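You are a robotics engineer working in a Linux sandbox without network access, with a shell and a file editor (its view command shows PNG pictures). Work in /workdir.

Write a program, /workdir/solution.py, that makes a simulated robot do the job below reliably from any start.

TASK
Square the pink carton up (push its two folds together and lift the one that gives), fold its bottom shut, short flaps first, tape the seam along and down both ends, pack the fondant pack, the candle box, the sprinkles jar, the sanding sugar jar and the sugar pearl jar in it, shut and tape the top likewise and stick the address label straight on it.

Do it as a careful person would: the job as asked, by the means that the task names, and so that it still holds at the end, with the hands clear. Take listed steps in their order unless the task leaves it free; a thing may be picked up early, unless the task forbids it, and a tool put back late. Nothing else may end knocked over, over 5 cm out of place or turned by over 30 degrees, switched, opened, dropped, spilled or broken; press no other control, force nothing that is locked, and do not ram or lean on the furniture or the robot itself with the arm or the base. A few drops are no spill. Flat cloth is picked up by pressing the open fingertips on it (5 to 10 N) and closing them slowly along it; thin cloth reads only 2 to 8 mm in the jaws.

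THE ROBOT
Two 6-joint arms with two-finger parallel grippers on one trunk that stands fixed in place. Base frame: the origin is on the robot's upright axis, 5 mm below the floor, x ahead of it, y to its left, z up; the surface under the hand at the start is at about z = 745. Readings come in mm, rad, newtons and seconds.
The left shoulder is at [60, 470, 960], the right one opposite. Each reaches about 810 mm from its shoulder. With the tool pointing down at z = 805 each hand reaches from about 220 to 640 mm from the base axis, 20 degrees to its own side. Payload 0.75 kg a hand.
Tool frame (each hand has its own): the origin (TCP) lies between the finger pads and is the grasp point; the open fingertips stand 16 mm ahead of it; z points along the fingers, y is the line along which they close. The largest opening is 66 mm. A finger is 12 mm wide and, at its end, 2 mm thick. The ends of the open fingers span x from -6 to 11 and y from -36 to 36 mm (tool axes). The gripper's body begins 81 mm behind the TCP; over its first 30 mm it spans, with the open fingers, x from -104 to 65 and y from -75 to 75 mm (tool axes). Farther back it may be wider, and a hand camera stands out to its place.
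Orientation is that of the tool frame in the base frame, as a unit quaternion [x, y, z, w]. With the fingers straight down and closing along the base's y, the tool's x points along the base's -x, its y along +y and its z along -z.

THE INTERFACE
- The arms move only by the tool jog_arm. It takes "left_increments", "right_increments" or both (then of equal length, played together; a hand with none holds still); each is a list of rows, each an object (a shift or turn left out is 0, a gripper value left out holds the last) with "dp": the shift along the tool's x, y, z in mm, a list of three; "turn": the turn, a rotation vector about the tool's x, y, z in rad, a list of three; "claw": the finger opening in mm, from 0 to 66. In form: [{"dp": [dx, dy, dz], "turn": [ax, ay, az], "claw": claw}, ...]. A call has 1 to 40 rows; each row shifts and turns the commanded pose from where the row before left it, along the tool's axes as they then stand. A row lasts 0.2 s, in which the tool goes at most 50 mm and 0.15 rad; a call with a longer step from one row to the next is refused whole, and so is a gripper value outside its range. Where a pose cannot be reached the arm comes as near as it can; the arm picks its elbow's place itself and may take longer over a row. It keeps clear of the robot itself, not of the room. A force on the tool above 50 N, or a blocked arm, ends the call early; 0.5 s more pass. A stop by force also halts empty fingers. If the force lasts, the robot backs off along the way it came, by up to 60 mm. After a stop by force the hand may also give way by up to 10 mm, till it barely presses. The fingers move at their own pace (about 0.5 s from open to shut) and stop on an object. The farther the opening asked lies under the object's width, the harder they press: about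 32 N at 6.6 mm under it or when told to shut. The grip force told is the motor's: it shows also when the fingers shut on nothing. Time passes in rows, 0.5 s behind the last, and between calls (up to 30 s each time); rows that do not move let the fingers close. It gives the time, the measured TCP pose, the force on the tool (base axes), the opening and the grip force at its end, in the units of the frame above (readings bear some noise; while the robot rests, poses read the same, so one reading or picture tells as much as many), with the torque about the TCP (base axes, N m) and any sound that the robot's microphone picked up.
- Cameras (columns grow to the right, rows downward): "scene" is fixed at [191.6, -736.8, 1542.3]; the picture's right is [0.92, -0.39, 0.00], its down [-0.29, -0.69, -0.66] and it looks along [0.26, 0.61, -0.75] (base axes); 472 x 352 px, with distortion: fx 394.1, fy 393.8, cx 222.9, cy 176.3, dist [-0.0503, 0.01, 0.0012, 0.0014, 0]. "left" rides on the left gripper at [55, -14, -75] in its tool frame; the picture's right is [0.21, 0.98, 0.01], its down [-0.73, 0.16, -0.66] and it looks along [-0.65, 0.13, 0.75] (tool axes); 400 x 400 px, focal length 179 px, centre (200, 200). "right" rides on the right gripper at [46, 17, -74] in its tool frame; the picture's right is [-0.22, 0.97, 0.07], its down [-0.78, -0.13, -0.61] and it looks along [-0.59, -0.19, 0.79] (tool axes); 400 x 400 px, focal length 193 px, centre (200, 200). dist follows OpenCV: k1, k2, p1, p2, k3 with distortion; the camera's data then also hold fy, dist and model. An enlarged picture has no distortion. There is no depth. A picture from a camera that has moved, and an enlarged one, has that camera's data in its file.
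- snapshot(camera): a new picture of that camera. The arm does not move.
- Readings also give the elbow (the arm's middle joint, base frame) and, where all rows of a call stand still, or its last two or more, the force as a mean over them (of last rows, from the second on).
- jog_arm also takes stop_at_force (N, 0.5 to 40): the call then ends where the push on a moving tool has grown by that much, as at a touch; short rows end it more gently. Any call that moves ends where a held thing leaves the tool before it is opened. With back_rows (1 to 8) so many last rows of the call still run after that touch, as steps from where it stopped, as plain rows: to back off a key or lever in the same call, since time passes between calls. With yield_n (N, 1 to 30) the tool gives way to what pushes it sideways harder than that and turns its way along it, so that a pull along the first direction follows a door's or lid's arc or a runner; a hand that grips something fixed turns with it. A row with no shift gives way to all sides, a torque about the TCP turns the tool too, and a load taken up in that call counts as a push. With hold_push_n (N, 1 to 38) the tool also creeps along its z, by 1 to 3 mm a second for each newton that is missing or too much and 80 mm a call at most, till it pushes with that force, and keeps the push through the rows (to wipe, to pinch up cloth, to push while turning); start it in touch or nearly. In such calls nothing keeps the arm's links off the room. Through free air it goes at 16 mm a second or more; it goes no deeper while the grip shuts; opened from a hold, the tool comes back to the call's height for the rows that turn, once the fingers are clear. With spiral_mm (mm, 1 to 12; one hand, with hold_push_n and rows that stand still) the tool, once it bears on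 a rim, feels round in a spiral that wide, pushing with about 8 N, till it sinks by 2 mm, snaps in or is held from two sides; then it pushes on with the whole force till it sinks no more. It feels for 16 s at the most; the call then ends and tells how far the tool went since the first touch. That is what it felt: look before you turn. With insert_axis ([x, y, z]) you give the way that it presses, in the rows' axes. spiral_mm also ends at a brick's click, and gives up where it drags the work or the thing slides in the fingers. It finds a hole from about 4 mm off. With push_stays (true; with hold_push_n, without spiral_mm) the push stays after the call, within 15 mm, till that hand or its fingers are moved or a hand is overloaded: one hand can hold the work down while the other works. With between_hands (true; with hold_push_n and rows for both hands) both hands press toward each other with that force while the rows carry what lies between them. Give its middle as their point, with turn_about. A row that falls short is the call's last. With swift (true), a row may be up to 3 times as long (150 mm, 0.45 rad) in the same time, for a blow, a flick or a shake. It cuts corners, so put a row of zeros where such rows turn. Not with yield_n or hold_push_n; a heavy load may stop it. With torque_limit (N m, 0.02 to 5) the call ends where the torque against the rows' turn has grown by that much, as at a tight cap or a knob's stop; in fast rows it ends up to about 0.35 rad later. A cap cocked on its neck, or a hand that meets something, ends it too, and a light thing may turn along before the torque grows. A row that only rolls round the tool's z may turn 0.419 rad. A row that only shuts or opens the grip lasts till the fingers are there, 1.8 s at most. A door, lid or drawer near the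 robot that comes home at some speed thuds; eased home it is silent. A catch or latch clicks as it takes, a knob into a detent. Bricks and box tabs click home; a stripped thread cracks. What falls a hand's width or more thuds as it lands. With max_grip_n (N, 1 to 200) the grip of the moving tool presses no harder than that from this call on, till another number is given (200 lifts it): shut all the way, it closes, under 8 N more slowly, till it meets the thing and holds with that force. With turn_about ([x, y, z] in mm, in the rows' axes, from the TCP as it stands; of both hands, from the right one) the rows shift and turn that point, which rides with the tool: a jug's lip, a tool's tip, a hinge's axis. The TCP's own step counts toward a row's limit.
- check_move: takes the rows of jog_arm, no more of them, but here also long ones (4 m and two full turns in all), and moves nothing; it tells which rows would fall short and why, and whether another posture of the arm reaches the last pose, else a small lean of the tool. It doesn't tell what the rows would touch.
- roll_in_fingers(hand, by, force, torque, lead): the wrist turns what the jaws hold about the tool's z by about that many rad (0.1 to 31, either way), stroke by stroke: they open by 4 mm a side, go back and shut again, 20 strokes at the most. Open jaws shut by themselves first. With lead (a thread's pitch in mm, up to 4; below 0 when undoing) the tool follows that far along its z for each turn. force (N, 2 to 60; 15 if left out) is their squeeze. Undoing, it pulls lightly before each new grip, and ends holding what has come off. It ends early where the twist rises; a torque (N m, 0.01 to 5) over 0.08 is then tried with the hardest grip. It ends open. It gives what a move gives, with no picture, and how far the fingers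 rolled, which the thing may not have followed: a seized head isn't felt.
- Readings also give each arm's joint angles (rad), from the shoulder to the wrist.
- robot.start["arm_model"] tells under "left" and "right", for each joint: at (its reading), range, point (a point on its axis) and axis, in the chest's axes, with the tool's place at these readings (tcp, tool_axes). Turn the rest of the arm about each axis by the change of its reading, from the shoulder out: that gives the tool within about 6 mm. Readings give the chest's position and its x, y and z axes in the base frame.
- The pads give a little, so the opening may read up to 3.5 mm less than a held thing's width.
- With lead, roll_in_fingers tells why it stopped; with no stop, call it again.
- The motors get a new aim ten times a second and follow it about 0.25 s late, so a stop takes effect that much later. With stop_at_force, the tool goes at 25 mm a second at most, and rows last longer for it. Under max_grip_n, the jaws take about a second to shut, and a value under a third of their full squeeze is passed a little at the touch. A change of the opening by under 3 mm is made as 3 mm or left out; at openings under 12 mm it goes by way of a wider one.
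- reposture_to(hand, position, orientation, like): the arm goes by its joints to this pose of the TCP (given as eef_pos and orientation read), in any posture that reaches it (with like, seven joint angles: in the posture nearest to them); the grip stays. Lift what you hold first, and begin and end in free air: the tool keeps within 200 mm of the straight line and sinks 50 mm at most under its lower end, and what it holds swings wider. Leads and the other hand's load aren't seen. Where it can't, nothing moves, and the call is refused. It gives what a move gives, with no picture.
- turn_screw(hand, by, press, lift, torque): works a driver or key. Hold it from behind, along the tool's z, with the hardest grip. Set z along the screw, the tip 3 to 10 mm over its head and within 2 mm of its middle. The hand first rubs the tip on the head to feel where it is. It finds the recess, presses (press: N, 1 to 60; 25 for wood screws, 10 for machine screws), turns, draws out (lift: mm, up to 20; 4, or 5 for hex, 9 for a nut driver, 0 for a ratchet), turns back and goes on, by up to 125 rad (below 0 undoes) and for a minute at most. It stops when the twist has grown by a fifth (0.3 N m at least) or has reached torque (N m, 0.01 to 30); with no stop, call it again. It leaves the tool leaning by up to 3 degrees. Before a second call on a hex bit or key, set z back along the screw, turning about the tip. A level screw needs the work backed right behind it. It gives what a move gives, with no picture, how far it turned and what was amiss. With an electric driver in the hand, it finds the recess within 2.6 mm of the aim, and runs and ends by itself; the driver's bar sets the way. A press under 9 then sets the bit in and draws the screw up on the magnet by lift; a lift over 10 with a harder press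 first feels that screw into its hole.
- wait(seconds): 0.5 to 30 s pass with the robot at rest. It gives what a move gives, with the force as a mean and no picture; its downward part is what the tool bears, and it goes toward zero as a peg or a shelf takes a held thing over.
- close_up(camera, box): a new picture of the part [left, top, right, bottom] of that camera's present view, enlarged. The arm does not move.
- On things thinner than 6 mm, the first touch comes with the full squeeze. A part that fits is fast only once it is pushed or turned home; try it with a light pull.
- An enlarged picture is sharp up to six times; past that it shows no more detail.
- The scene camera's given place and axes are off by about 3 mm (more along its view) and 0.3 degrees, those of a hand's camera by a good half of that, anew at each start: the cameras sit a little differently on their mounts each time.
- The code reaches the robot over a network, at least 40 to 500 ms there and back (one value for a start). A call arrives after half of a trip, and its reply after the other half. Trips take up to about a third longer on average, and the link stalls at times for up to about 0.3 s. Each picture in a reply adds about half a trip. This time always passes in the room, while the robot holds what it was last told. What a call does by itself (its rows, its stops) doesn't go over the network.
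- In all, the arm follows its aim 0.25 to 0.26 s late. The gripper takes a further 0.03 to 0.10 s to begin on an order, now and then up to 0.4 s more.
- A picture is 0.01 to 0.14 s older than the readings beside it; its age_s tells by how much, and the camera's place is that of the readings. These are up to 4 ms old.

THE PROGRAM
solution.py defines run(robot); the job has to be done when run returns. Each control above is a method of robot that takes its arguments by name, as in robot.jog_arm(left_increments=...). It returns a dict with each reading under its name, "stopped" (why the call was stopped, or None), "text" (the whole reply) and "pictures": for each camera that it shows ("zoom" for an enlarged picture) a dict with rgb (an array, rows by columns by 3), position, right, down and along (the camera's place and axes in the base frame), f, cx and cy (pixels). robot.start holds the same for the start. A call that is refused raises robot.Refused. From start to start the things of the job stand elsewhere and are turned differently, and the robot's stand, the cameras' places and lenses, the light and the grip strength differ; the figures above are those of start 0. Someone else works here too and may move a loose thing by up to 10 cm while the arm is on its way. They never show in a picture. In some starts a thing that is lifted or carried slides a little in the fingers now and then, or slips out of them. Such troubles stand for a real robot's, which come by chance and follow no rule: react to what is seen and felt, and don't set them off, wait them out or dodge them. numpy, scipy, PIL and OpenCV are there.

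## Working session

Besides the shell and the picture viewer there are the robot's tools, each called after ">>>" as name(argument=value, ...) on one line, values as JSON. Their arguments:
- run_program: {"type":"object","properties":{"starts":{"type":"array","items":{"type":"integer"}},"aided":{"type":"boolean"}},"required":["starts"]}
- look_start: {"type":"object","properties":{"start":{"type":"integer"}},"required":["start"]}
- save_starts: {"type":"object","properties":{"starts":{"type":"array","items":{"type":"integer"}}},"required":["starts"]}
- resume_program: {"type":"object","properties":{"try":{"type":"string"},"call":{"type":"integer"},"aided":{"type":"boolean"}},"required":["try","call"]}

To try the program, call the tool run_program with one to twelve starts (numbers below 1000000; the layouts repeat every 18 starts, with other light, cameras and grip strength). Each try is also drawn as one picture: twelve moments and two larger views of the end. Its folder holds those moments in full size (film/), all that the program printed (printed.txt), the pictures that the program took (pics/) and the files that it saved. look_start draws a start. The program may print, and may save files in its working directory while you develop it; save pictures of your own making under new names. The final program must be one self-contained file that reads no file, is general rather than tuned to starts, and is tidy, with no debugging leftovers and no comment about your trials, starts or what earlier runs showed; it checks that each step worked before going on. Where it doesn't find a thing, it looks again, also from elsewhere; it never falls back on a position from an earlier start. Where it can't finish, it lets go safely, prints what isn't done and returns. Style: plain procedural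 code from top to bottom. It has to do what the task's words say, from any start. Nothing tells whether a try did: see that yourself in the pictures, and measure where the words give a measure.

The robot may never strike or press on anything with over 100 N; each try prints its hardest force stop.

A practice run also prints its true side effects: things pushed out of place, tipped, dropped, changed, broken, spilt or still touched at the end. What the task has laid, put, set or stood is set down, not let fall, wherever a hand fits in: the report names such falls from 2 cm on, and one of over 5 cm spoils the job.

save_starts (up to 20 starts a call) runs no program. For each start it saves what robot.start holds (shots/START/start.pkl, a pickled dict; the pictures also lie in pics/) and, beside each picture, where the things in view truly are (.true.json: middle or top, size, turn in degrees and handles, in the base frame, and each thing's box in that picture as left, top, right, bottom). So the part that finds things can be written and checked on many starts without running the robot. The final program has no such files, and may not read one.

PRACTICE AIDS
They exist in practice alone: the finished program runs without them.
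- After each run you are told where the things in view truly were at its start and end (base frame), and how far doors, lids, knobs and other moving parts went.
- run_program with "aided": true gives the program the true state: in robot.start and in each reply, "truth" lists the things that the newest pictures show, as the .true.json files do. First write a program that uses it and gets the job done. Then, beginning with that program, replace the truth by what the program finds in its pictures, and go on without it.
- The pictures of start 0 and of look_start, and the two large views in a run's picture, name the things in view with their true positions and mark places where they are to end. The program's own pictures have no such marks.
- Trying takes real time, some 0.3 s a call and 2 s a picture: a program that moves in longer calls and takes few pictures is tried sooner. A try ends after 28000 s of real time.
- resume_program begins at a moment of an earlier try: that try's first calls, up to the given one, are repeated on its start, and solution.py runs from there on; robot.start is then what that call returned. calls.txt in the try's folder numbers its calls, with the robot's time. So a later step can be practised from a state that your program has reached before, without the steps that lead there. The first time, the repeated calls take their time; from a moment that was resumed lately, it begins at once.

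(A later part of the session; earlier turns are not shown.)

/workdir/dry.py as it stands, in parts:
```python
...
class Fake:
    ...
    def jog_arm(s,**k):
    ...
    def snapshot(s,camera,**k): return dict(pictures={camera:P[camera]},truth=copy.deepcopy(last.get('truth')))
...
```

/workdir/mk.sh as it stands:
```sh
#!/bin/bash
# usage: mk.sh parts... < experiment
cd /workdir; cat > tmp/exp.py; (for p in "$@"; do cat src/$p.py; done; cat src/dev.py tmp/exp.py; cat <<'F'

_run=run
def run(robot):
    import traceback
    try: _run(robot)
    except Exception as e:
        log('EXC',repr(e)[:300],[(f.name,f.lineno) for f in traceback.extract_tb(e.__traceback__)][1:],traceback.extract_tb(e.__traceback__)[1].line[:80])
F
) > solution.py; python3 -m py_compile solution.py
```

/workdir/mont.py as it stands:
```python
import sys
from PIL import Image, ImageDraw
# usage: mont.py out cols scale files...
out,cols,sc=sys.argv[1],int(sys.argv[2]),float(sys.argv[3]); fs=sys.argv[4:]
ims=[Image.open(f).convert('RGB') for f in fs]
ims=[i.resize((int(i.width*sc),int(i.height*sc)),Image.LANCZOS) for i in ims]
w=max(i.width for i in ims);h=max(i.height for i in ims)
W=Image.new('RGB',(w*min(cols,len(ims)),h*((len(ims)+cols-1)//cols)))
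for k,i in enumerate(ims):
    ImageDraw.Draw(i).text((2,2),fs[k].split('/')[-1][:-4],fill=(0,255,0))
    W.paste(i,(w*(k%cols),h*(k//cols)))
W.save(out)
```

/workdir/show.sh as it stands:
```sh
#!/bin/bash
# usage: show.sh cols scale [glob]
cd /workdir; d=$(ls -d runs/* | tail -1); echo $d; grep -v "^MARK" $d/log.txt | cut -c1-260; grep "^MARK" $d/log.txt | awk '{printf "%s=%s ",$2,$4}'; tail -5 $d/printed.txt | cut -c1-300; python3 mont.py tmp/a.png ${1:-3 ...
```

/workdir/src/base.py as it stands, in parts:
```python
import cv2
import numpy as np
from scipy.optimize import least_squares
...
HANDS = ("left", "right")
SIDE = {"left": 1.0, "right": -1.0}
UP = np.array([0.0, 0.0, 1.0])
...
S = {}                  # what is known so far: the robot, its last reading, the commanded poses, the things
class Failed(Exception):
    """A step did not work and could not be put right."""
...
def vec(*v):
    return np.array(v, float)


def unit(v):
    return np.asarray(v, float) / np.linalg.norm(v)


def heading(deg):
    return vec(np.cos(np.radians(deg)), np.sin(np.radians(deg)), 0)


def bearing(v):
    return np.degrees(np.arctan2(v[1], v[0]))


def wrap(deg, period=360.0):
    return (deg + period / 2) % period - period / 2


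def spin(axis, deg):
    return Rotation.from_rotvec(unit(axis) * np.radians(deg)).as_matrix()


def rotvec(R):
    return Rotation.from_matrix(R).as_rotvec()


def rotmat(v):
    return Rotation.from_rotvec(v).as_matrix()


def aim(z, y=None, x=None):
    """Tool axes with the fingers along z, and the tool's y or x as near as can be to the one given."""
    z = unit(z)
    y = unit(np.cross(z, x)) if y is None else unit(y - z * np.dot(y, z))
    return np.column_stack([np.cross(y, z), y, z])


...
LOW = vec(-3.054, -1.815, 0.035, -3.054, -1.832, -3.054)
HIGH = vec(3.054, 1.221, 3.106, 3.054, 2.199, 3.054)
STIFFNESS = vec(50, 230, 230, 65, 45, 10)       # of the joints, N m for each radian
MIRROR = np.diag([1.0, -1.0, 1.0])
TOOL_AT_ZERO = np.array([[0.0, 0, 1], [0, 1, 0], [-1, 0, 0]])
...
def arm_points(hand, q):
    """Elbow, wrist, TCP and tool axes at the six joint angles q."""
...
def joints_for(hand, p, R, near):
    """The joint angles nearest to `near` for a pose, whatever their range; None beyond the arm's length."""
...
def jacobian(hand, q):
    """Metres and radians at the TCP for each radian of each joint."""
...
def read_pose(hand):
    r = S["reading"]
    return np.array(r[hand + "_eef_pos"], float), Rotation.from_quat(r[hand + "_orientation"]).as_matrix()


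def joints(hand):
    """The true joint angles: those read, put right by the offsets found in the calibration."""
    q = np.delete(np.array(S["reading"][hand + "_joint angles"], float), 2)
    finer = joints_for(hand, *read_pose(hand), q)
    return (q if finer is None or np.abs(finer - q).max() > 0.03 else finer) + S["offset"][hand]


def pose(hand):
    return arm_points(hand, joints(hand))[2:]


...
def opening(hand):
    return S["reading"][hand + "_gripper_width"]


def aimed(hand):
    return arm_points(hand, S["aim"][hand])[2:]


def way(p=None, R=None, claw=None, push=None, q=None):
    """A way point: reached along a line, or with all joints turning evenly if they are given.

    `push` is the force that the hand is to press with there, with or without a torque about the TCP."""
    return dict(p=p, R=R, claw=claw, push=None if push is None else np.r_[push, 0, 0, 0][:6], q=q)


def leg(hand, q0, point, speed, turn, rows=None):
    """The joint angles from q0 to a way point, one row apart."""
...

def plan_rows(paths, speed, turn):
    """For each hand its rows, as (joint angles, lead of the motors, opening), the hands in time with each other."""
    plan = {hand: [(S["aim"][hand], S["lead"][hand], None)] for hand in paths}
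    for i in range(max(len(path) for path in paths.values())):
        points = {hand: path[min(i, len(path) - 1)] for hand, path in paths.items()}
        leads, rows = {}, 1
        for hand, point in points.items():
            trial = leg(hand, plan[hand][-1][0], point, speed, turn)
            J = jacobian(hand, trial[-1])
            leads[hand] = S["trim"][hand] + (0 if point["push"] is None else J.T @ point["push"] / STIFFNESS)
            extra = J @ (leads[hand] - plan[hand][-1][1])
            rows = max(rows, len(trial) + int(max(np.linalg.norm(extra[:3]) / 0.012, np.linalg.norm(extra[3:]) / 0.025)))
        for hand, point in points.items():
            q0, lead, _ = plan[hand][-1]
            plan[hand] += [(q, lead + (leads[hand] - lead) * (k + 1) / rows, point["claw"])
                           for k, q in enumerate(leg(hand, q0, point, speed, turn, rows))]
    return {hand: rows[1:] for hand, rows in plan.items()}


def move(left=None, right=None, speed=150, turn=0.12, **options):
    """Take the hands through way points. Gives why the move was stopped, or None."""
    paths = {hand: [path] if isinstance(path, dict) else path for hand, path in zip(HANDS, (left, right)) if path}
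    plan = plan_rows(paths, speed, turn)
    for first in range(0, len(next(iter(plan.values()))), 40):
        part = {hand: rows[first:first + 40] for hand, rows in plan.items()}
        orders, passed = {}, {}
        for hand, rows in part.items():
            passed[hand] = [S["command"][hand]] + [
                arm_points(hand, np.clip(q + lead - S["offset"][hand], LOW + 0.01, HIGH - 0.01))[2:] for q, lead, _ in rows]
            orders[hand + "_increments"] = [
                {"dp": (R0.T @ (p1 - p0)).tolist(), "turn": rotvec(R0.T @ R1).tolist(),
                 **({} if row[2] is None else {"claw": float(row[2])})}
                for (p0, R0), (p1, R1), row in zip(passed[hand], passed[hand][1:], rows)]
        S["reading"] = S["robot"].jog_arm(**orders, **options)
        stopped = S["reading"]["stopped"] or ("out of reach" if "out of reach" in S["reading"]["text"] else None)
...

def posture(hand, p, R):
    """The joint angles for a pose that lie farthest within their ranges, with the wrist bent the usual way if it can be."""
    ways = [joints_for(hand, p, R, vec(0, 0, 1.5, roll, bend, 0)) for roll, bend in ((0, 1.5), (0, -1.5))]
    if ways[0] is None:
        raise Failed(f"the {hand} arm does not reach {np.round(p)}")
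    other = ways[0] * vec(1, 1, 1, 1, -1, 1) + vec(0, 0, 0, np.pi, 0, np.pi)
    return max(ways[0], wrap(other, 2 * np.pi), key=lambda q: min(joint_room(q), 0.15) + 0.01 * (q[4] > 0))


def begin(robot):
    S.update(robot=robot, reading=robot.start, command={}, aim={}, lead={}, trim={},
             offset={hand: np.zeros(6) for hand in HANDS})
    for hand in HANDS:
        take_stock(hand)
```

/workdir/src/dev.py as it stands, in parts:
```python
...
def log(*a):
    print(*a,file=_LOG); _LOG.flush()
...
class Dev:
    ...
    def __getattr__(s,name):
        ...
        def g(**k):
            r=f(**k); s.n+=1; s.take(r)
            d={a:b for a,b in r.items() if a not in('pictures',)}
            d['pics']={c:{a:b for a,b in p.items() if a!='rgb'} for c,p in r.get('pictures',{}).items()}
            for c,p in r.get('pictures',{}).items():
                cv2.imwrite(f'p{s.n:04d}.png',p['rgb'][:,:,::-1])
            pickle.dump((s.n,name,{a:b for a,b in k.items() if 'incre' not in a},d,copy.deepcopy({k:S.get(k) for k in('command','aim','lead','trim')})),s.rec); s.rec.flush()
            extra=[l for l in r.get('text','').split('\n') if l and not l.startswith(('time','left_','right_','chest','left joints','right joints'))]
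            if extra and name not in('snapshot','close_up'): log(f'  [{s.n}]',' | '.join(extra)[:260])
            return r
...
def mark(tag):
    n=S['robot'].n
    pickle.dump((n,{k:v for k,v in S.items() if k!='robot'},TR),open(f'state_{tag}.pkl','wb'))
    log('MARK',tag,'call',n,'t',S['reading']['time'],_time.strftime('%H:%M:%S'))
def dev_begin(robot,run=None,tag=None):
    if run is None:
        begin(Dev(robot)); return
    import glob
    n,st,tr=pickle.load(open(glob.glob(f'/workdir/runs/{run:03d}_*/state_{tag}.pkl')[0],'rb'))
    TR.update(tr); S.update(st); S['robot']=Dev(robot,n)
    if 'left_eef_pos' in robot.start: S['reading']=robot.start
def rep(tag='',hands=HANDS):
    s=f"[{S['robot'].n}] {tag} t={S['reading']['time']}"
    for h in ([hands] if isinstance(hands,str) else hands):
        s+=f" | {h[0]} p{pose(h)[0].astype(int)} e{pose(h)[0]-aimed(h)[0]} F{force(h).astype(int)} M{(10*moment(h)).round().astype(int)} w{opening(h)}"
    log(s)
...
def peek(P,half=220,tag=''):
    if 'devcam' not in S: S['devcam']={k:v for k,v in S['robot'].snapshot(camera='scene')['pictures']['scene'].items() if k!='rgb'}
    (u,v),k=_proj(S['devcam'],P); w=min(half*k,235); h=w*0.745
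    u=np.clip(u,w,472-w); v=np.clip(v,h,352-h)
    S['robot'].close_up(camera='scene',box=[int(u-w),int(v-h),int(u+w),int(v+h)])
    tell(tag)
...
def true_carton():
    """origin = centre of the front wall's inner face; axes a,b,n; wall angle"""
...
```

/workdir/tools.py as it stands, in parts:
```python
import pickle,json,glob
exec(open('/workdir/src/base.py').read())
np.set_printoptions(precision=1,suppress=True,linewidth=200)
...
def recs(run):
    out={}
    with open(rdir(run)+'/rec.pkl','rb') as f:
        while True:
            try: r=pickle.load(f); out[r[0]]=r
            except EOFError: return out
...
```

```bash
cd /workdir && python3 - <<'E'
s=open('src/base.py').read()
a=s.index('def plan_rows'); b=s.index('def posture')
s=s[:a]+'''def ordered(hand, q, lead):
    """The pose to command so that the motors aim `lead` beyond the true joint angles q."""
    return arm_points(hand, np.clip(q + lead - S["offset"][hand], LOW + 0.01, HIGH - 0.01))[2:]


def plan_rows(paths, speed, turn):
    """For each hand its rows, the hands in time with each other.

    A row holds the joint angles, the motors' lead, the part of it that is a push, the way that each joint last
    turned (its friction acts against that), and the opening."""
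    plan = {hand: [(np.array([S[key][hand] for key in STATE]), None)] for hand in paths}
    for i in range(max(len(path) for path in paths.values())):
        points = {hand: path[min(i, len(path) - 1)] for hand, path in paths.items()}
        rows = max(len(leg(hand, plan[hand][-1][0][0], point, speed, turn)) for hand, point in points.items())
        for hand, point in points.items():
            q0, _, push0, sense = plan[hand][-1][0]
            steps = leg(hand, q0, point, speed, turn, rows)
            push1 = 0 if point["push"] is None else jacobian(hand, steps[-1]).T @ point["push"] / STIFFNESS
            for k, (before, q) in enumerate(zip([q0] + steps, steps)):
                sense = np.clip(sense + (q - before) / 0.003, -1, 1)
                push = push0 + (push1 - push0) * (k + 1) / rows
                plan[hand].append((np.array([q, S["trim"][hand] + FRICTION * sense + push, push, sense]), point["claw"]))
    fine = {hand: [] for hand in paths}
    for i in range(1, len(next(iter(plan.values())))):
        parts = 1
        for hand, rows in plan.items():
            (p0, R0), (p1, R1) = ordered(hand, *rows[i - 1][0][:2]), ordered(hand, *rows[i][0][:2])
            parts = max(parts, int(max(np.linalg.norm(p1 - p0) / 45, np.linalg.norm(rotvec(R0.T @ R1)) / 0.14)) + 1)
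        for hand, rows in plan.items():
            fine[hand] += [(rows[i - 1][0] + (rows[i][0] - rows[i - 1][0]) * k / parts, rows[i][1]) for k in range(1, parts + 1)]
    return fine


def move(left=None, right=None, speed=150, turn=0.12, **options):
    """Take the hands through way points. Gives why the move was stopped, or None."""
    paths = {hand: [path] if isinstance(path, dict) else path for hand, path in zip(HANDS, (left, right)) if path}
    plan = plan_rows(paths, speed, turn)
    for first in range(0, len(next(iter(plan.values()))), 40):
        part = {hand: rows[first:first + 40] for hand, rows in plan.items()}
        orders, passed = {}, {}
        for hand, rows in part.items():
            passed[hand] = [S["command"][hand]] + [ordered(hand, *state[:2]) for state, _ in rows]
            orders[hand + "_increments"] = [
                {"dp": (R0.T @ (p1 - p0)).tolist(), "turn": rotvec(R0.T @ R1).tolist(),
                 **({} if claw is None else {"claw": float(claw)})}
                for (p0, R0), (p1, R1), (_, claw) in zip(passed[hand], passed[hand][1:], rows)]
        S["reading"] = S["robot"].jog_arm(**orders, **options)
        stopped = S["reading"]["stopped"] or ("out of reach" if "out of reach" in S["reading"]["text"] else None)
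        for hand, rows in part.items():
            if stopped:
                take_stock(hand, passed[hand] if "row's line" in stopped else None)
            else:
                S["command"][hand] = passed[hand][-1]
                for key, value in zip(STATE, rows[-1][0]):
                    S[key][hand] = value
        if stopped:
            return stopped
    return None


def travel(left=None, right=None, speed=200, turn=0.12):
    """Move through free air, and learn from where the hands come to rest how much the joints sag there."""
    stopped = move(left, right, speed, turn)
    if stopped:
        raise Failed("a hand was stopped on its way: " + stopped)
    for hand, path in zip(HANDS, (left, right)):
        if path:
            short = S["aim"][hand] - joints(hand)
            S["trim"][hand] = np.clip(S["trim"][hand] + 0.8 * short, -SAG, SAG)
            S["aim"][hand], S["lead"][hand] = joints(hand), S["lead"][hand] + short


def take_stock(hand, line=None):
    """Note where a stop has left the commanded pose: on the rows' line as far as the tool got, or else at the tool."""
    p, R = read_pose(hand)
    places = [] if line else [(p, R)]
    for (p0, R0), (p1, R1) in zip(line, line[1:]) if line else []:
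        t = np.clip(np.dot(p - p0, p1 - p0) / max(np.dot(p1 - p0, p1 - p0), 1e-9), 0, 1)
        places.append((p0 + t * (p1 - p0), R0 @ rotmat(t * rotvec(R0.T @ R1))))
    S["command"][hand] = min(places, key=lambda place: np.linalg.norm(place[0] - p))
    q = joints_for(hand, *S["command"][hand], joints(hand) - S["offset"][hand])
    S["aim"][hand] = joints(hand)
    S["lead"][hand] = np.zeros(6) if q is None else q + S["offset"][hand] - joints(hand)
    S["push"][hand], S["sense"][hand] = np.zeros(6), np.zeros(6)


'''+s[b:]
s=s.replace('''    S.update(robot=robot, reading=robot.start, command={}, aim={}, lead={}, trim={},
             offset={hand: np.zeros(6) for hand in HANDS})
''','''    S.update(robot=robot, reading=robot.start, command={})
    for key in STATE + ("trim", "offset"):
        S[key] = {hand: np.zeros(6) for hand in HANDS}
''')
s=s.replace("MIRROR = np","""FRICTION = vec(4, 12, 12, 4, 3, 8) / 1000       # so many radians a joint stays behind its motor's aim
SAG = vec(15, 30, 35, 60, 60, 60) / 1000        # and at most so many it gives way under the weight
STATE = ("aim", "lead", "push", "sense")
MIRROR = np""",1)
open('src/base.py','w').write(s)
s=open('src/dev.py').read()
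s=s.replace("('command','aim','lead','trim')","('command','trim')+STATE")
s=s.replace("    if 'left_eef_pos' in robot.start","    for k in STATE: S.setdefault(k,{h:np.zeros(6) for h in HANDS})\n    if 'left_eef_pos' in robot.start")
s=s.replace("e{pose(h)[0]-aimed(h)[0]}","e{(pose(h)[0]-aimed(h)[0]).round().astype(int)}")
open('src/dev.py','w').write(s)
E
./mk.sh base <<'E'
def run(robot):
    dev_begin(robot,27,'out175'); T=S['T']
    travel(**{h:way(aimed(h)[0]+vec(-20,100*SIDE[h],50)) for h in HANDS})
    O,F,th=true_carton(); a,b,n=F.T; a=unit(a*vec(1,1,0)); O[2]=T+175.5; m=np.cross(UP,a)
    O=O+150*m+150*np.cos(np.radians(th))*a; m=-m; S['h']=(O,a,m)
    def tip(h,r,d,z,roll,claw):
        e=SIDE[h]*a; R=spin(np.cross(UP,m),roll)@aim(e*np.sin(np.radians(55))-np.cos(np.radians(55))*UP,x=-UP); s=np.sign(aim(e-UP,x=-UP)[:,1]@m)
        return way(O+(r-110)*e+d*m+z*UP-R@vec(0,s*(claw/2+1),16),R,claw)
    arc=lambda h,t:tip(h,45*np.sin(np.radians(t))-5*np.cos(np.radians(t)),{'right':22,'left':70}[h],45*np.cos(np.radians(t))+3*np.sin(np.radians(t)),0,{'right':44,'left':0}[h])
    w={h:arc(h,-30) for h in HANDS}
    travel(**{h:way(q=posture(h,w[h]['p']+20*UP,w[h]['R']),claw=w[h]['claw']) for h in HANDS}); log(S['aim'],{h:1000*S['trim'][h] for h in HANDS})
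    move(**w); rep(); travel(**w)
    move(**{h:[arc(h,t) for t in (20,50,75,105)] for h in HANDS},speed=60); rep(); peek(O+60*m,200); mark('short')
    for k in ((44,20,-8,20,34),(44,16,-8,40,30),(44,12,-6,45,20),(44,8,-4,45,12),(44,6,2,45,0)):
        move(right=tip('right',*k),speed=60); rep(k); peek(O+60*m,200)
    robot=S['robot']; robot.snapshot(camera='left'); robot.snapshot(camera='right'); mark('locked')
E
python3 dry.py 27 83
```

```text
dry ok
```

>>> resume_program(try="027_start6", call=83, aided=true)

```text
start 6: the program ran to its end; ended at 157 s after 18 calls; force stops 0; side effects: order carton back is still touched; order carton left bottom is still touched; order carton back bottom is still touched; order carton right bottom is still touched; order carton front bottom is still touched; picture: runs/030_start6/film.png
truly, at the start (base frame, mm): pink carton middle [432.0, -75.0, 740.0], turned -91.0 degrees; fondant pack middle [306.0, 216.0, 754.0], turned 5.0 degrees; pink carton inside top [387.0, -74.0, 817.0], turned -91.0 degrees; candle box middle [445.0, 245.0, 751.0], turned 86.0 degrees; sprinkles jar middle [333.0, 128.0, 772.0], turned -109.0 degrees; sanding sugar jar middle [458.0, 92.0, 772.0], turned 113.0 degrees; sugar pearl jar middle [368.0, 320.0, 772.0], turned 46.0 degrees; address label middle [582.0, 206.0, 813.0], turned -80.0 degrees; pink carton left bottom flap middle [348.0, -38.0, 747.0], turned to 0.0 degrees (shut 90.0, open 0.0); pink carton front bottom flap middle [343.0, -73.0, 740.0], turned to 0.0 degrees (shut 90.0, open 0.0); pink carton back bottom flap middle [339.0, -223.0, 749.0], turned to 0.0 degrees (shut 90.0, open 0.0); pink carton left wall middle [433.0, -40.0, 747.0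], turned to 2.0 degrees (shut 90.0, open 0.0); pink carton back wall middle [428.0, -225.0, 749.0], turned to 178.0 degrees (shut 90.0, open 0.0); pink carton left top flap middle [518.0, -42.0, 747.0], turned to 0.0 degrees (shut 90.0, open 0.0); pink carton front top flap middle [521.0, -78.0, 740.0], turned to 0.0 degrees (shut 90.0, open 0.0); label feeder middle [608.0, 210.0, 776.0], turned -80.0 degrees
truly, at the end (base frame, mm): pink carton middle [326.0, 15.0, 865.0], turned -90.0 degrees; fondant pack middle [306.0, 216.0, 754.0], turned 5.0 degrees; candle box middle [445.0, 245.0, 751.0], turned 86.0 degrees; sprinkles jar middle [292.0, 340.0, 772.0], turned -108.0 degrees; sugar pearl jar middle [368.0, 320.0, 772.0], turned 46.0 degrees; address label middle [582.0, 206.0, 813.0], turned -80.0 degrees; pink carton left bottom flap middle [404.0, 88.0, 907.0], turned to 98.1 degrees (shut 90.0, open 0.0); pink carton right bottom flap middle [402.0, -60.0, 913.0], turned to 87.6 degrees (shut 90.0, open 0.0); pink carton left wall middle [404.0, 126.0, 865.0], turned to 90.0 degrees (shut 90.0, open 0.0); pink carton back bottom flap middle [462.0, 14.0, 950.0], turned to 27.2 degrees (shut 90.0, open 0.0); pink carton front bottom flap middle [325.0, 15.0, 954.0], turned to -0.7 degrees (shut 90.0, open 0.0); pink carton back wall middle [480.0, 14.0, 866.0], turned to 90.0 degrees (shut 90.0, open 0.0); pink carton right wall middle [403.0, -98.0, 865.0], turned to 90.0 degrees (shut 90.0, open 0.0); pink carton left top flap middle [405.0, 126.0, 780.0], turned to -0.2 degrees (shut 90.0, open 0.0); pink carton right top flap middle [403.0, -98.0, 780.0], turned to 0.3 degrees (shut 90.0, open 0.0); pink carton front top flap middle [327.0, 15.0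, 776.0], turned to 0.6 degrees (shut 90.0, open 0.0)
truly, parts that move: pink carton left bottom flap turns from 90 (shut) to 0 (open) degrees: 0 at the start, 0 to 98.4 on the way, 98.1 at the end; pink carton front bottom flap turns from 90 (shut) to 0 (open) degrees: 0 at the start, -1.5 to 0 on the way, -0.7 at the end; pink carton back bottom flap turns from 90 (shut) to 0 (open) degrees: 0 at the start, -1 to 27.2 on the way, 27.2 at the end; pink carton left wall turns from 90 (shut) to 0 (open) degrees: 2 at the start, 2 to 90 on the way, 90 at the end; pink carton back wall turns from 90 (shut) to 0 (open) degrees: 178 at the start, 90 to 178 on the way, 90 at the end; pink carton left top flap turns from 90 (shut) to 0 (open) degrees: 0 at the start, -0.2 to 0 on the way, -0.2 at the end; pink carton front top flap turns from 90 (shut) to 0 (open) degrees: 0 at the start, 0 to 0.6 on the way, 0.6 at the end; pink carton right bottom flap turns from 90 (shut) to 0 (open) degrees: 60.2 at the start, 60.2 to 98 on the way, 87.6 at the end
```

```bash
cd /workdir && ./show.sh 4 0.9
```

```text
runs/030_start6
{'left': array([ 0.5,  0. ,  2.1,  1.3,  0.7, -1.8]), 'right': array([ 0.4,  0.6,  1.3,  1. ,  1.3, -1.7])} {'left': array([ -2.2,  10.2, -15.5,   0.8,  12.9,  -2.8]), 'right': array([ -1. ,   3.4,  -6.5,  -6.4, -11.6,  -7.5])}
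[86]  t=143.4 | l p[365 146 959] e[ 0 -1 -2] F[ 1 -1  4] M[1 0 0] w0.0 | r p[ 491 -133  960] e[-3 -1 -1] F[1 1 3] M[-1  0  0] w44.5
[88]  t=147.0 | l p[382  78 921] e[2 1 7] F[2 0 5] M[-1  1  0] w0.0 | r p[479 -58 919] e[0 4 5] F[1 0 6] M[-1  3  1] w44.5
[89]  TRUE bbf=-1 fbf=-2 lbf=98 rbf=95 ltf=-0 bw=93 lw=87 rw=87 carton:[313  -8 865] y-79 t90 inside:[388   7 909] y-79 tNone
[90] (44, 20, -8, 20, 34) t=148.7 | l p[382  78 920] e[2 1 6] F[ 1 -1  6] M[0 1 0] w0.0 | r p[473 -62 922] e[0 2 1] F[11  6 -1] M[0 2 1] w33.7
[91]  TRUE bbf=2 fbf=-2 lbf=98 rbf=98 ltf=-0 bw=93 lw=87 rw=87 carton:[312  -8 865] y-79 t90 inside:[388   7 909] y-79 tNone
[92] (44, 16, -8, 40, 30) t=150.5 | l p[382  78 919] e[2 1 5] F[2 0 5] M[-1  1 -1] w0.0 | r p[469 -62 929] e[0 2 5] F[10  5  0] M[0 5 3] w30.2
[93]  TRUE bbf=9 fbf=-1 lbf=98 rbf=92 ltf=-0 bw=92 lw=88 rw=88 carton:[309  10 865] y-87 t90 inside:[386  14 909] y-87 tNone
  [94] stopped in row 1 (right hand): the held thing left the tool; the commanded pose is now the measured one
[94] (44, 12, -6, 45, 20) t=152.5 | l p[382  78 919] e[2 1 5] F[-1  0  0] M[ 0 -2  0] w0.0 | r p[468 -63 927] e[0 0 0] F[0 0 1] M[-3  3  1] w18.9
[95]  TRUE bbf=16 fbf=-1 lbf=98 rbf=88 ltf=-0 bw=90 lw=90 rw=90 carton:[316  12 865] y-90 t90 inside:[393  13 909] y-90 tNone
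  [96] stopped in row 1 (right hand): the held thing left the tool; the commanded pose is now the measured one
[96] (44, 8, -4, 45, 12) t=154.6 | l p[381  78 919] e[1 1 5] F[-1  1  0] M[ 0 -1  0] w0.0 | r p[472 -62 924] e[0 0 0] F[0 0 2] M[-3  3  0] w10.9
[97]  TRUE bbf=24 fbf=-1 lbf=98 rbf=88 ltf=-0 bw=90 lw=90 rw=90 carton:[325  14 865] y-90 t90 inside:[401  14 909] y-90 tNone
[98] (44, 6, 2, 45, 0) t=155.8 | l p[381  78 919] e[1 1 5] F[-1  2  0] M[ 0 -1 -1] w0.0 | r p[472 -63 924] e[5 2 1] F[ 5  3 -3] M[1 2 0] w6.2
[99]  TRUE bbf=27 fbf=-1 lbf=98 rbf=88 ltf=-0 bw=90 lw=90 rw=90 carton:[326  15 865] y-90 t90 inside:[403  14 910] y-90 tNone
short=89 locked=101 
```

View /workdir/tmp/a.png

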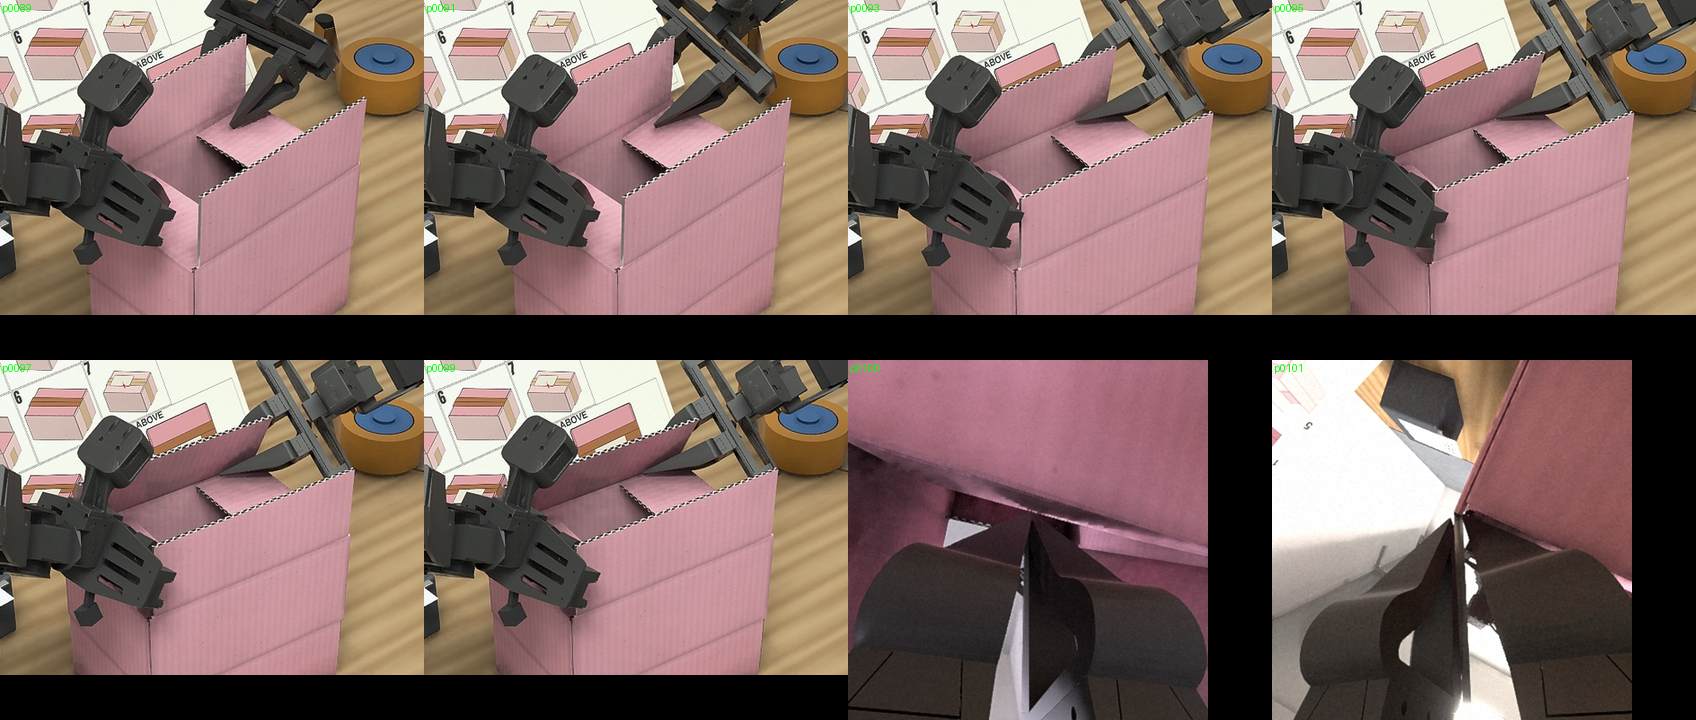

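```bash
cd /workdir && python3 -c "
from tools import *
print(recs(30)[94][3]['stopped'])
" && python3 - <<'E'
s=open('src/base.py').read()
a=s.index('def move('); b=s.index('def travel')
s=s[:a]+'''def play(plan, options):
    """Send planned rows to the robot. Gives why they were stopped, or None, and the commanded poses on the way."""
    orders, passed = {}, {}
    for hand, rows in plan.items():
        passed[hand] = [S["command"][hand]] + [ordered(hand, *state[:2]) for state, _ in rows]
        orders[hand + "_increments"] = [
            {"dp": (R0.T @ (p1 - p0)).tolist(), "turn": rotvec(R0.T @ R1).tolist(),
             **({} if claw is None else {"claw": float(claw)})}
            for (p0, R0), (p1, R1), (_, claw) in zip(passed[hand], passed[hand][1:], rows)]
    S["reading"] = S["robot"].jog_arm(**orders, **options)
    return S["reading"]["stopped"] or ("out of reach" if "out of reach" in S["reading"]["text"] else None), passed


def move(left=None, right=None, speed=150, turn=0.12, loose=True, **options):
    """Take the hands through way points. Gives why the move was stopped, or None.

    With `loose`, the move goes on when something that lay between the fingers leaves them."""
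    paths = {hand: [path] if isinstance(path, dict) else path for hand, path in zip(HANDS, (left, right)) if path}
    plan, restarts = plan_rows(paths, speed, turn), 0
    while any(plan.values()):
        plan = short_rows(plan)
        part = {hand: rows[:40] for hand, rows in plan.items()}
        stopped, passed = play(part, options)
        if stopped and loose and "left the tool" in stopped and restarts < 12:
            restarts += 1
            row = re.search(r"row (\\d+)", stopped)
            count = len(next(iter(plan.values())))
            done = min(int(row[1]) if row else 40, 40, count - 1)
            plan = {hand: plan.get(hand, [(state_of(hand), None)] * count)[done:] for hand in HANDS}
            for hand in HANDS:
                take_stock(hand)
        elif stopped:
            for hand in part if "row's line" in stopped else HANDS:
                take_stock(hand, passed[hand] if "row's line" in stopped else None)
            return stopped
        else:
            for hand, rows in part.items():
                S["command"][hand] = passed[hand][-1]
                for key, value in zip(STATE, rows[-1][0]):
                    S[key][hand] = value
            plan = {hand: rows[40:] for hand, rows in plan.items()}
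    return None


'''+s[b:]
a=s.index('    fine = {hand: [] for hand in paths}'); b=s.index('def play(')
s=s[:a]+'''    return {hand: rows[1:] for hand, rows in plan.items()}


def short_rows(plan):
    """The same plan, with rows that are too long for the robot split up."""
    fine, last = {hand: [] for hand in plan}, {hand: state_of(hand) for hand in plan}
    for rows in zip(*plan.values()):
        parts = 1
        for hand, (state, _) in zip(plan, rows):
            (p0, R0), (p1, R1) = ordered(hand, *last[hand][:2]), ordered(hand, *state[:2])
            parts = max(parts, int(max(np.linalg.norm(p1 - p0) / 45, np.linalg.norm(rotvec(R0.T @ R1)) / 0.135)) + 1)
        for hand, (state, claw) in zip(plan, rows):
            fine[hand] += [(last[hand] + (state - last[hand]) * (k + 1) / parts, claw) for k in range(parts)]
            last[hand] = state
    return fine


'''+s[b:]
s=s.replace("[(np.array([S[key][hand] for key in STATE]), None)]","[(state_of(hand), None)]")
s=s.replace("def plan_rows(",'''def state_of(hand):
    return np.array([S[key][hand] for key in STATE])


def plan_rows(''')
s=s.replace("import cv2\n","import re\n\nimport cv2\n",1)
open('src/base.py','w').write(s)
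E
./mk.sh base <<'E'
def run(robot):
    dev_begin(robot,27,'out175'); T=S['T']
    travel(**{h:way(aimed(h)[0]+vec(-20,100*SIDE[h],50)) for h in HANDS})
    def frame():
        O,F,th=true_carton(); a=unit(F[:,0]*vec(1,1,0)); O[2]=T+175.5; m=np.cross(UP,a)
        return O+75*m+75*np.cos(np.radians(th))*a,a,m
    C,a,m=frame()
    def tip(h,r,d,z,roll,claw):
        e=SIDE[h]*a; R=spin(a,roll)@aim(e*np.sin(np.radians(55))-np.cos(np.radians(55))*UP,x=-UP); s=np.sign(aim(e-UP,x=-UP)[:,1]@-m)
        return way(C+(r-110)*e+(75-d)*m+z*UP-R@vec(0,s*(claw/2+1),16),R,claw)
    arc=lambda h,t:tip(h,45*np.sin(np.radians(t))-5*np.cos(np.radians(t)),{'left':20,'right':75}[h],45*np.cos(np.radians(t))+3*np.sin(np.radians(t)),0,{'left':40,'right':0}[h])
    w={h:arc(h,-30) for h in HANDS}
    travel(**{h:way(q=posture(h,w[h]['p']+20*UP,w[h]['R']),claw=w[h]['claw']) for h in HANDS}); travel(**w)
    move(**{h:[arc(h,t) for t in (20,50,75,105)] for h in HANDS},speed=60); rep(); mark('short')
    move(left=[tip('left',*k) for k in ((44,18,-8,20,34),(44,13,-8,40,28),(44,10,-4,45,18),(44,11,11,45,0),(44,11,11,45,0))],speed=40); rep(); peek(C,200); mark('locked')
    move(right=way(aimed('right')[0]+80*UP+60*a)); rep(); peek(C,200)
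    p,R=aimed('left'); C1=vec(400,-20,C[2]); turn=wrap(-15-bearing(a))
    move(left=[way(C+(C1-C)*t+spin(UP,turn*t)@(p-C),spin(UP,turn*t)@R,push=-3*UP) for t in (.25,.5,.75,1)],speed=80); rep(); peek(C,200); mark('turned')
    C,a,m=frame()
    def long(h,t,f=0):
        e=-SIDE[h]*m; R=aim(e-UP,x=-UP); s,c=np.sin(np.radians(t)),np.cos(np.radians(t))
        return way(C+(55*s-5*c-76.5)*e+(55*c+5*s)*UP-16*R[:,2],R,0,push=f*(c*e-s*UP))
    w=long('right',-20); travel(right=[way(q=posture('right',w['p']+60*UP-20*m,w['R'])),w])
    move(right=[long('right',t,f) for t,f in ((0,0),(25,6),(50,7),(70,8),(90,18))],speed=60); rep(); peek(C,200); mark('B')
    p,R=aimed('left'); move(left=[way(claw=30),way(p-70*R[:,2]),way(p-70*R[:,2]+80*UP+60*m)],speed=80); rep(); peek(C,200)
    w=long('left',-20); travel(left=[way(q=posture('left',w['p']+60*UP+20*m,w['R']),claw=0),w])
    move(left=[long('left',t,f) for t,f in ((0,0),(25,6),(50,7),(70,8),(90,14))],speed=60); rep(); peek(C,200); mark('A')
    move(**{h:[long(h,60),way(long(h,60)['p']+80*UP+60*SIDE[h]*m)] for h in HANDS}); peek(C,200); mark('tent')
E
python3 dry.py 27 83
```

```text
stopped in row 1 (right hand): the held thing left the tool; the commanded pose is now the measured one
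EXC Failed('the left arm does not reach [441.  95. 923.]') [('run', 417), ('move', 248), ('plan_rows', 204), ('<genexpr>', 204), ('leg', 183)] move(left=[tip('left',*k) for k in ((44,18,-8,20,34),(44,13,-8,40,28),(44,10,-4,
```

>>> resume_program(try="027_start6", call=83, aided=true)

```text
start 6: the program ran to its end; ended at 146 s after 4 calls; force stops 0; side effects: order carton left bottom is still touched; order carton right bottom is still touched; picture: runs/031_start6/film.png
truly, at the start (base frame, mm): pink carton middle [432.0, -75.0, 740.0], turned -91.0 degrees; fondant pack middle [306.0, 216.0, 754.0], turned 5.0 degrees; pink carton inside top [387.0, -74.0, 817.0], turned -91.0 degrees; candle box middle [445.0, 245.0, 751.0], turned 86.0 degrees; sprinkles jar middle [333.0, 128.0, 772.0], turned -109.0 degrees; sanding sugar jar middle [458.0, 92.0, 772.0], turned 113.0 degrees; sugar pearl jar middle [368.0, 320.0, 772.0], turned 46.0 degrees; address label middle [582.0, 206.0, 813.0], turned -80.0 degrees; pink carton left bottom flap middle [348.0, -38.0, 747.0], turned to 0.0 degrees (shut 90.0, open 0.0); pink carton front bottom flap middle [343.0, -73.0, 740.0], turned to 0.0 degrees (shut 90.0, open 0.0); pink carton back bottom flap middle [339.0, -223.0, 749.0], turned to 0.0 degrees (shut 90.0, open 0.0); pink carton left wall middle [433.0, -40.0, 747.0], turned to 2.0 degrees (shut 90.0, open 0.0); pink carton back wall middle [428.0, -225.0, 749.0], turned to 178.0 degrees (shut 90.0, open 0.0); pink carton left top flap middle [518.0, -42.0, 747.0], turned to 0.0 degrees (shut 90.0, open 0.0); pink carton front top flap middle [521.0, -78.0, 740.0], turned to 0.0 degrees (shut 90.0, open 0.0); label feeder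 middle [608.0, 210.0, 776.0], turned -80.0 degrees
truly, at the end (base frame, mm): pink carton middle [313.0, -7.0, 865.0], turned -79.0 degrees; fondant pack middle [306.0, 216.0, 754.0], turned 5.0 degrees; pink carton inside top [389.0, 9.0, 909.0], turned -79.0 degrees; candle box middle [445.0, 245.0, 751.0], turned 86.0 degrees; sprinkles jar middle [292.0, 340.0, 772.0], turned -108.0 degrees; sanding sugar jar middle [462.0, 351.0, 772.0], turned 113.0 degrees; sugar pearl jar middle [368.0, 320.0, 772.0], turned 46.0 degrees; address label middle [582.0, 206.0, 813.0], turned -80.0 degrees; pink carton right bottom flap middle [405.0, -67.0, 907.0], turned to 97.4 degrees (shut 90.0, open 0.0); pink carton right wall middle [411.0, -104.0, 865.0], turned to 87.4 degrees (shut 90.0, open 0.0); pink carton left bottom flap middle [373.0, 78.0, 905.0], turned to 99.5 degrees (shut 90.0, open 0.0); pink carton back bottom flap middle [466.0, 18.0, 954.0], turned to -1.2 degrees (shut 90.0, open 0.0); pink carton back wall middle [465.0, 17.0, 865.0], turned to 92.6 degrees (shut 90.0, open 0.0); pink carton left wall middle [367.0, 115.0, 865.0], turned to 87.4 degrees (shut 90.0, open 0.0); pink carton front bottom flap middle [312.0, -7.0, 954.0], turned to -1.5 degrees (shut 90.0, open 0.0); pink carton right top flap middle [411.0, -104.0, 780.0], turned to 0.3 degrees (shut 90.0, open 0.0)
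truly, parts that move: pink carton left bottom flap turns from 90 (shut) to 0 (open) degrees: 0 at the start, 0 to 99.5 on the way, 99.5 at the end; pink carton front bottom flap turns from 90 (shut) to 0 (open) degrees: 0 at the start, -1.5 to 0 on the way, -1.5 at the end; pink carton back bottom flap turns from 90 (shut) to 0 (open) degrees: 0 at the start, -1.2 to 0 on the way, -1.2 at the end; pink carton left wall turns from 90 (shut) to 0 (open) degrees: 2 at the start, 2 to 87.4 on the way, 87.4 at the end; pink carton back wall turns from 90 (shut) to 0 (open) degrees: 178 at the start, 92.6 to 178 on the way, 92.6 at the end; pink carton left top flap turns from 90 (shut) to 0 (open) degrees: 0 at the start, -0.2 to 0 on the way, -0.2 at the end; pink carton front top flap turns from 90 (shut) to 0 (open) degrees: 0 at the start, 0 to 0 on the way, 0 at the end; pink carton right bottom flap turns from 90 (shut) to 0 (open) degrees: 60.2 at the start, 60.2 to 97.4 on the way, 97.4 at the end
```

```bash
cd /workdir && ./show.sh 4 0.9
```

```text
runs/031_start6
[87]  t=146.1 | l p[449  95 919] e[2 0 5] F[1 0 5] M[-1  1 -2] w40.0 | r p[405 -70 918] e[0 3 3] F[1 1 6] M[0 1 0] w0.0
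EXC Failed('the left arm does not reach [441.  95. 923.]') [('run', 417), ('move', 248), ('plan_rows', 204), ('<genexpr>', 204), ('leg', 183)] move(left=[tip('left',*k) for k in ((44,18,-8,20,34),(44,13,-8,40,28),(44,10,-4,
short=87 Traceback (most recent call last):
  File "/workdir/mont.py", line 5, in <module>
    ims=[Image.open(f).convert('RGB') for f in fs]
         ~~~~~~~~~~^^^
    fp = builtins.open(filename, "rb")
FileNotFoundError: [Errno 2] No such file or directory: 'runs/031_start6/p0*.png'
```

View /workdir/tmp/a.png

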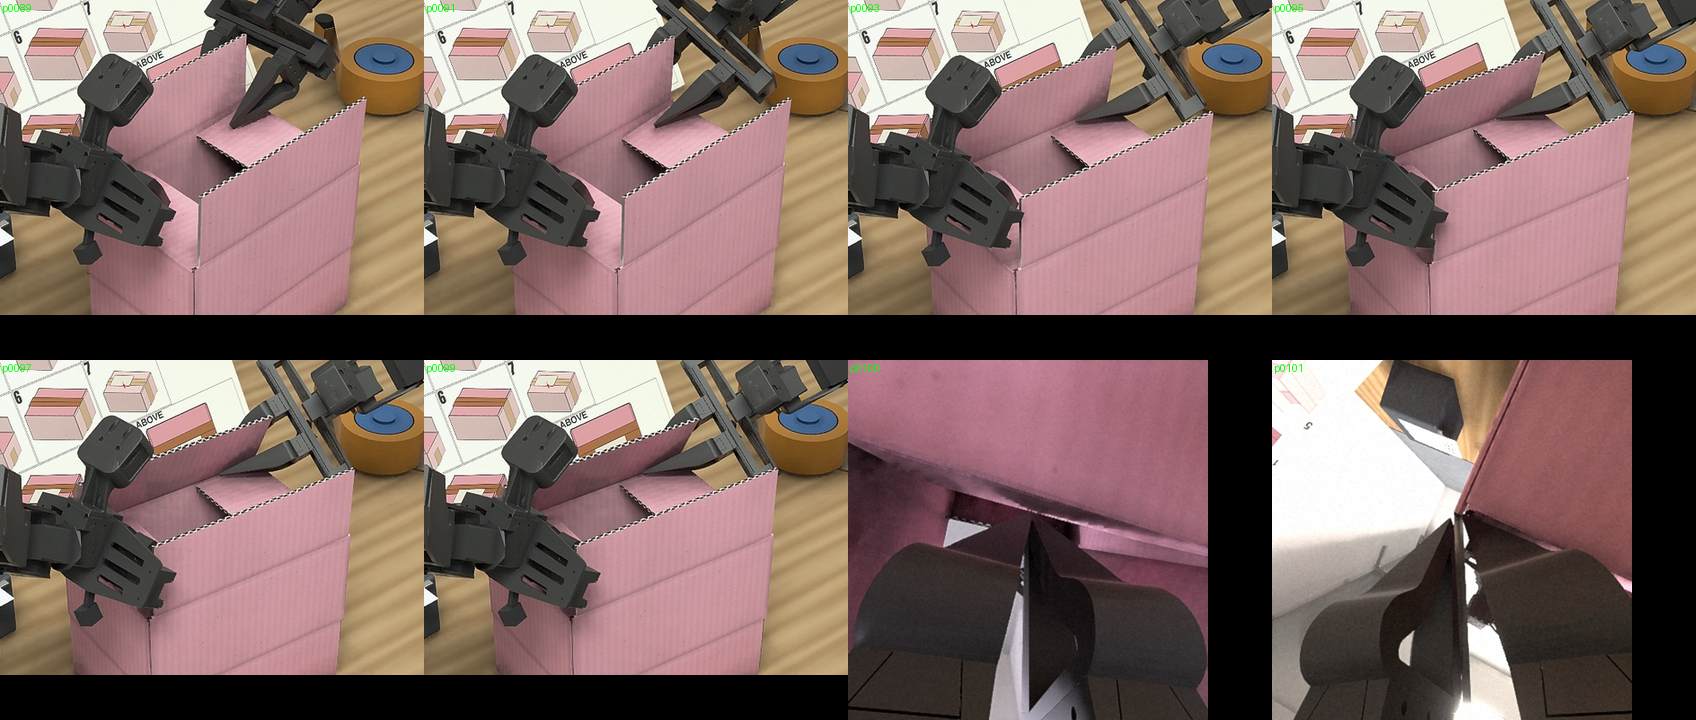

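```bash
cd /workdir && python3 - <<'E'
s=open('src/base.py').read()
a=s.index('def posture'); b=s.index('def begin')
s=s[:a]+'''def posture(hand, *path):
    """Joint angles for the first way point, with the wrist so bent that it gets through the others within its range."""
    usual = joints_for(hand, path[0]["p"], path[0]["R"], vec(0, 0, 1.5, 0, 1.5, 0))
    best = (-np.inf, None)
    for q in [] if usual is None else [usual, wrap(usual * vec(1, 1, 1, 1, -1, 1) + np.pi * vec(0, 0, 0, 1, 0, 1), 2 * np.pi)]:
        steps = [q]
        try:
            for point in path:
                steps += leg(hand, steps[-1], point, 150, 0.12)
        except Failed:
            continue
        merit = min(0.15, *map(joint_room, steps)) - 0.005 * np.abs(q - S["aim"][hand]).sum()
        best = max(best, (merit, q), key=lambda entry: entry[0])
    if best[1] is None:
        raise Failed(f"the {hand} arm does not reach {np.round(path[0]['p'])} and on from there")
    return best[1]


def onto(hand, *path):
    """A way point that takes the arm by its joints to the beginning of a path."""
    return way(q=posture(hand, *path), claw=path[0]["claw"])


'''+s[b:]
s=s.replace('''            parts = max(parts, int(max(np.linalg.norm(p1 - p0) / 45, np.linalg.norm(rotvec(R0.T @ R1)) / 0.135)) + 1)
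''','''            parts = max(parts, 1 + int(max(np.linalg.norm(p1 - p0) / 45, np.linalg.norm(rotvec(R0.T @ R1)) / 0.135,
                                           np.abs(state[0] - last[hand][0]).max() / 0.25)))
''')
open('src/base.py','w').write(s)
E
./mk.sh base <<'E'
def run(robot):
    dev_begin(robot,27,'out175'); T=S['T']
    travel(**{h:way(aimed(h)[0]+vec(-20,100*SIDE[h],50)) for h in HANDS})
    def frame():
        O,F,th=true_carton(); a=unit(F[:,0]*vec(1,1,0)); O[2]=T+175.5; m=np.cross(UP,a)
        return O+75*m+75*np.cos(np.radians(th))*a,a,m
    C,a,m=frame()
    def tip(h,r,d,z,roll,claw):
        e=SIDE[h]*a; R=spin(a,roll)@aim(e*np.sin(np.radians(55))-np.cos(np.radians(55))*UP,x=-UP); s=np.sign(aim(e-UP,x=-UP)[:,1]@-m)
        return way(C+(r-110)*e+(75-d)*m+z*UP-R@vec(0,s*(claw/2+1),16),R,claw)
    arc=lambda h,t:tip(h,45*np.sin(np.radians(t))-5*np.cos(np.radians(t)),{'left':20,'right':75}[h],45*np.cos(np.radians(t))+3*np.sin(np.radians(t)),0,{'left':40,'right':0}[h])
    w={h:[arc(h,t) for t in (-30,20,50,75,105)] for h in HANDS}
    lock=[tip('left',*k) for k in ((44,18,-8,20,34),(44,13,-8,40,28),(44,10,-4,45,18),(44,11,11,45,0),(44,11,11,45,0))]
    p,R=lock[-1]['p'],lock[-1]['R']; C1=vec(400,-20,C[2]); turn=wrap(-15-bearing(a))
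    swing=[way(C+(C1-C)*t+spin(UP,turn*t)@(p-C),spin(UP,turn*t)@R,push=-3*UP) for t in (.25,.5,.75,1)]
    travel(**{h:onto(h,dict(w[h][0],p=w[h][0]['p']+20*UP),*w[h],*(lock+swing if h=='left' else [])) for h in HANDS}); travel(**{h:w[h][0] for h in HANDS})
    move(**w,speed=60); rep(); mark('short')
    move(left=lock,speed=40); rep(); peek(C,200); mark('locked'); log(S['aim'])
    move(right=way(aimed('right')[0]+80*UP+60*a)); rep(); peek(C,200)
    move(left=swing,speed=80); rep(); peek(C,200); mark('turned'); log(S['aim'])
    C,a,m=frame()
    if abs(bearing(a))>60: C,a,m=C1,heading(-15),heading(75)
    def long(h,t,f=0):
        e=-SIDE[h]*m; R=aim(e-UP,x=-UP); s,c=np.sin(np.radians(t)),np.cos(np.radians(t))
        return way(C+(55*s-5*c-76.5)*e+(55*c+5*s)*UP-16*R[:,2],R,0,push=f*(c*e-s*UP))
    w=[long('right',t,f) for t,f in ((-20,0),(0,0),(25,6),(50,7),(70,8),(90,18))]; travel(right=[onto('right',dict(w[0],p=w[0]['p']+60*UP-20*m),*w),w[0]])
    move(right=w,speed=60); rep(); peek(C,200); mark('B')
    p,R=aimed('left'); move(left=[way(claw=30),way(p-50*R[:,2]+40*UP-40*m),way(p-50*R[:,2]+100*UP-40*m)],speed=80); rep(); peek(C,200)
    w=[long('left',t,f) for t,f in ((-20,0),(0,0),(25,6),(50,7),(70,8),(90,14))]; travel(left=[onto('left',dict(w[0],p=w[0]['p']+60*UP+20*m),*w),w[0]])
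    move(left=w,speed=60); rep(); peek(C,200); mark('A')
    move(**{h:[long(h,60),way(long(h,60)['p']+80*UP+60*SIDE[h]*m)] for h in HANDS}); peek(C,200); mark('tent')
E
python3 dry.py 27 83 v | grep -v TRUE | cut -c1-200
```

```text
[87]  t=134.6 | l p[444  93 913] e[-3 -2 -1] F[ 8 -8  0] M[1 1 0] w40.0 | r p[402 -71 913] e[-4  2 -2] F[9 6 0] M[-1  1  1] w0.0
MARK short call 87 t 134.6 11:57:39
[88]  t=134.6 | l p[427  90 943] e[-3 -2 11] F[ 8 -8  0] M[1 1 0] w0.0 | r p[402 -71 913] e[-4  2 -2] F[9 6 0] M[-1  1  1] w0.0
MARK locked call 89 t 134.6 11:57:39
{'left': array([ 0.7,  0.3,  2.1, -0.4, -0.4, -0.6]), 'right': array([ 0.6,  0.5,  1.7,  1.2,  1. , -1.9])}
[90]  t=134.6 | l p[427  90 943] e[-3 -2 11] F[ 8 -8  0] M[1 1 0] w0.0 | r p[ 420 -131 1011] e[ 2  0 16] F[9 6 0] M[-1  1  1] w0.0
[92]  t=134.6 | l p[335  51 932] e[-3 -6  0] F[ 8 -8  0] M[1 1 0] w0.0 | r p[ 420 -131 1011] e[ 2  0 16] F[9 6 0] M[-1  1  1] w0.0
MARK turned call 93 t 134.6 11:57:39
{'left': array([ 1.4,  0.6,  1.6,  1.9, -1.3, -1.9]), 'right': array([ 0.4,  0.3,  1.6,  1. ,  1.2, -1.8])}
[95]  t=134.6 | l p[335  51 932] e[-3 -6  0] F[ 8 -8  0] M[1 1 0] w0.0 | r p[379 -59 896] e[-12  -8 -34] F[9 6 0] M[-1  1  1] w0.0
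MARK B call 96 t 134.6 11:57:39
[97]  t=134.6 | l p[ 280    8 1069] e[-3 -1 17] F[ 8 -8  0] M[1 1 0] w30.0 | r p[379 -59 896] e[-12  -8 -34] F[9 6 0] M[-1  1  1] w0.0
[100]  t=134.6 | l p[403  18 901] e[ -5   7 -29] F[ 8 -8  0] M[1 1 0] w0.0 | r p[379 -59 896] e[-12  -8 -34] F[9 6 0] M[-1  1  1] w0.0
MARK A call 101 t 134.6 11:57:39
MARK tent call 103 t 134.6 11:57:39
```

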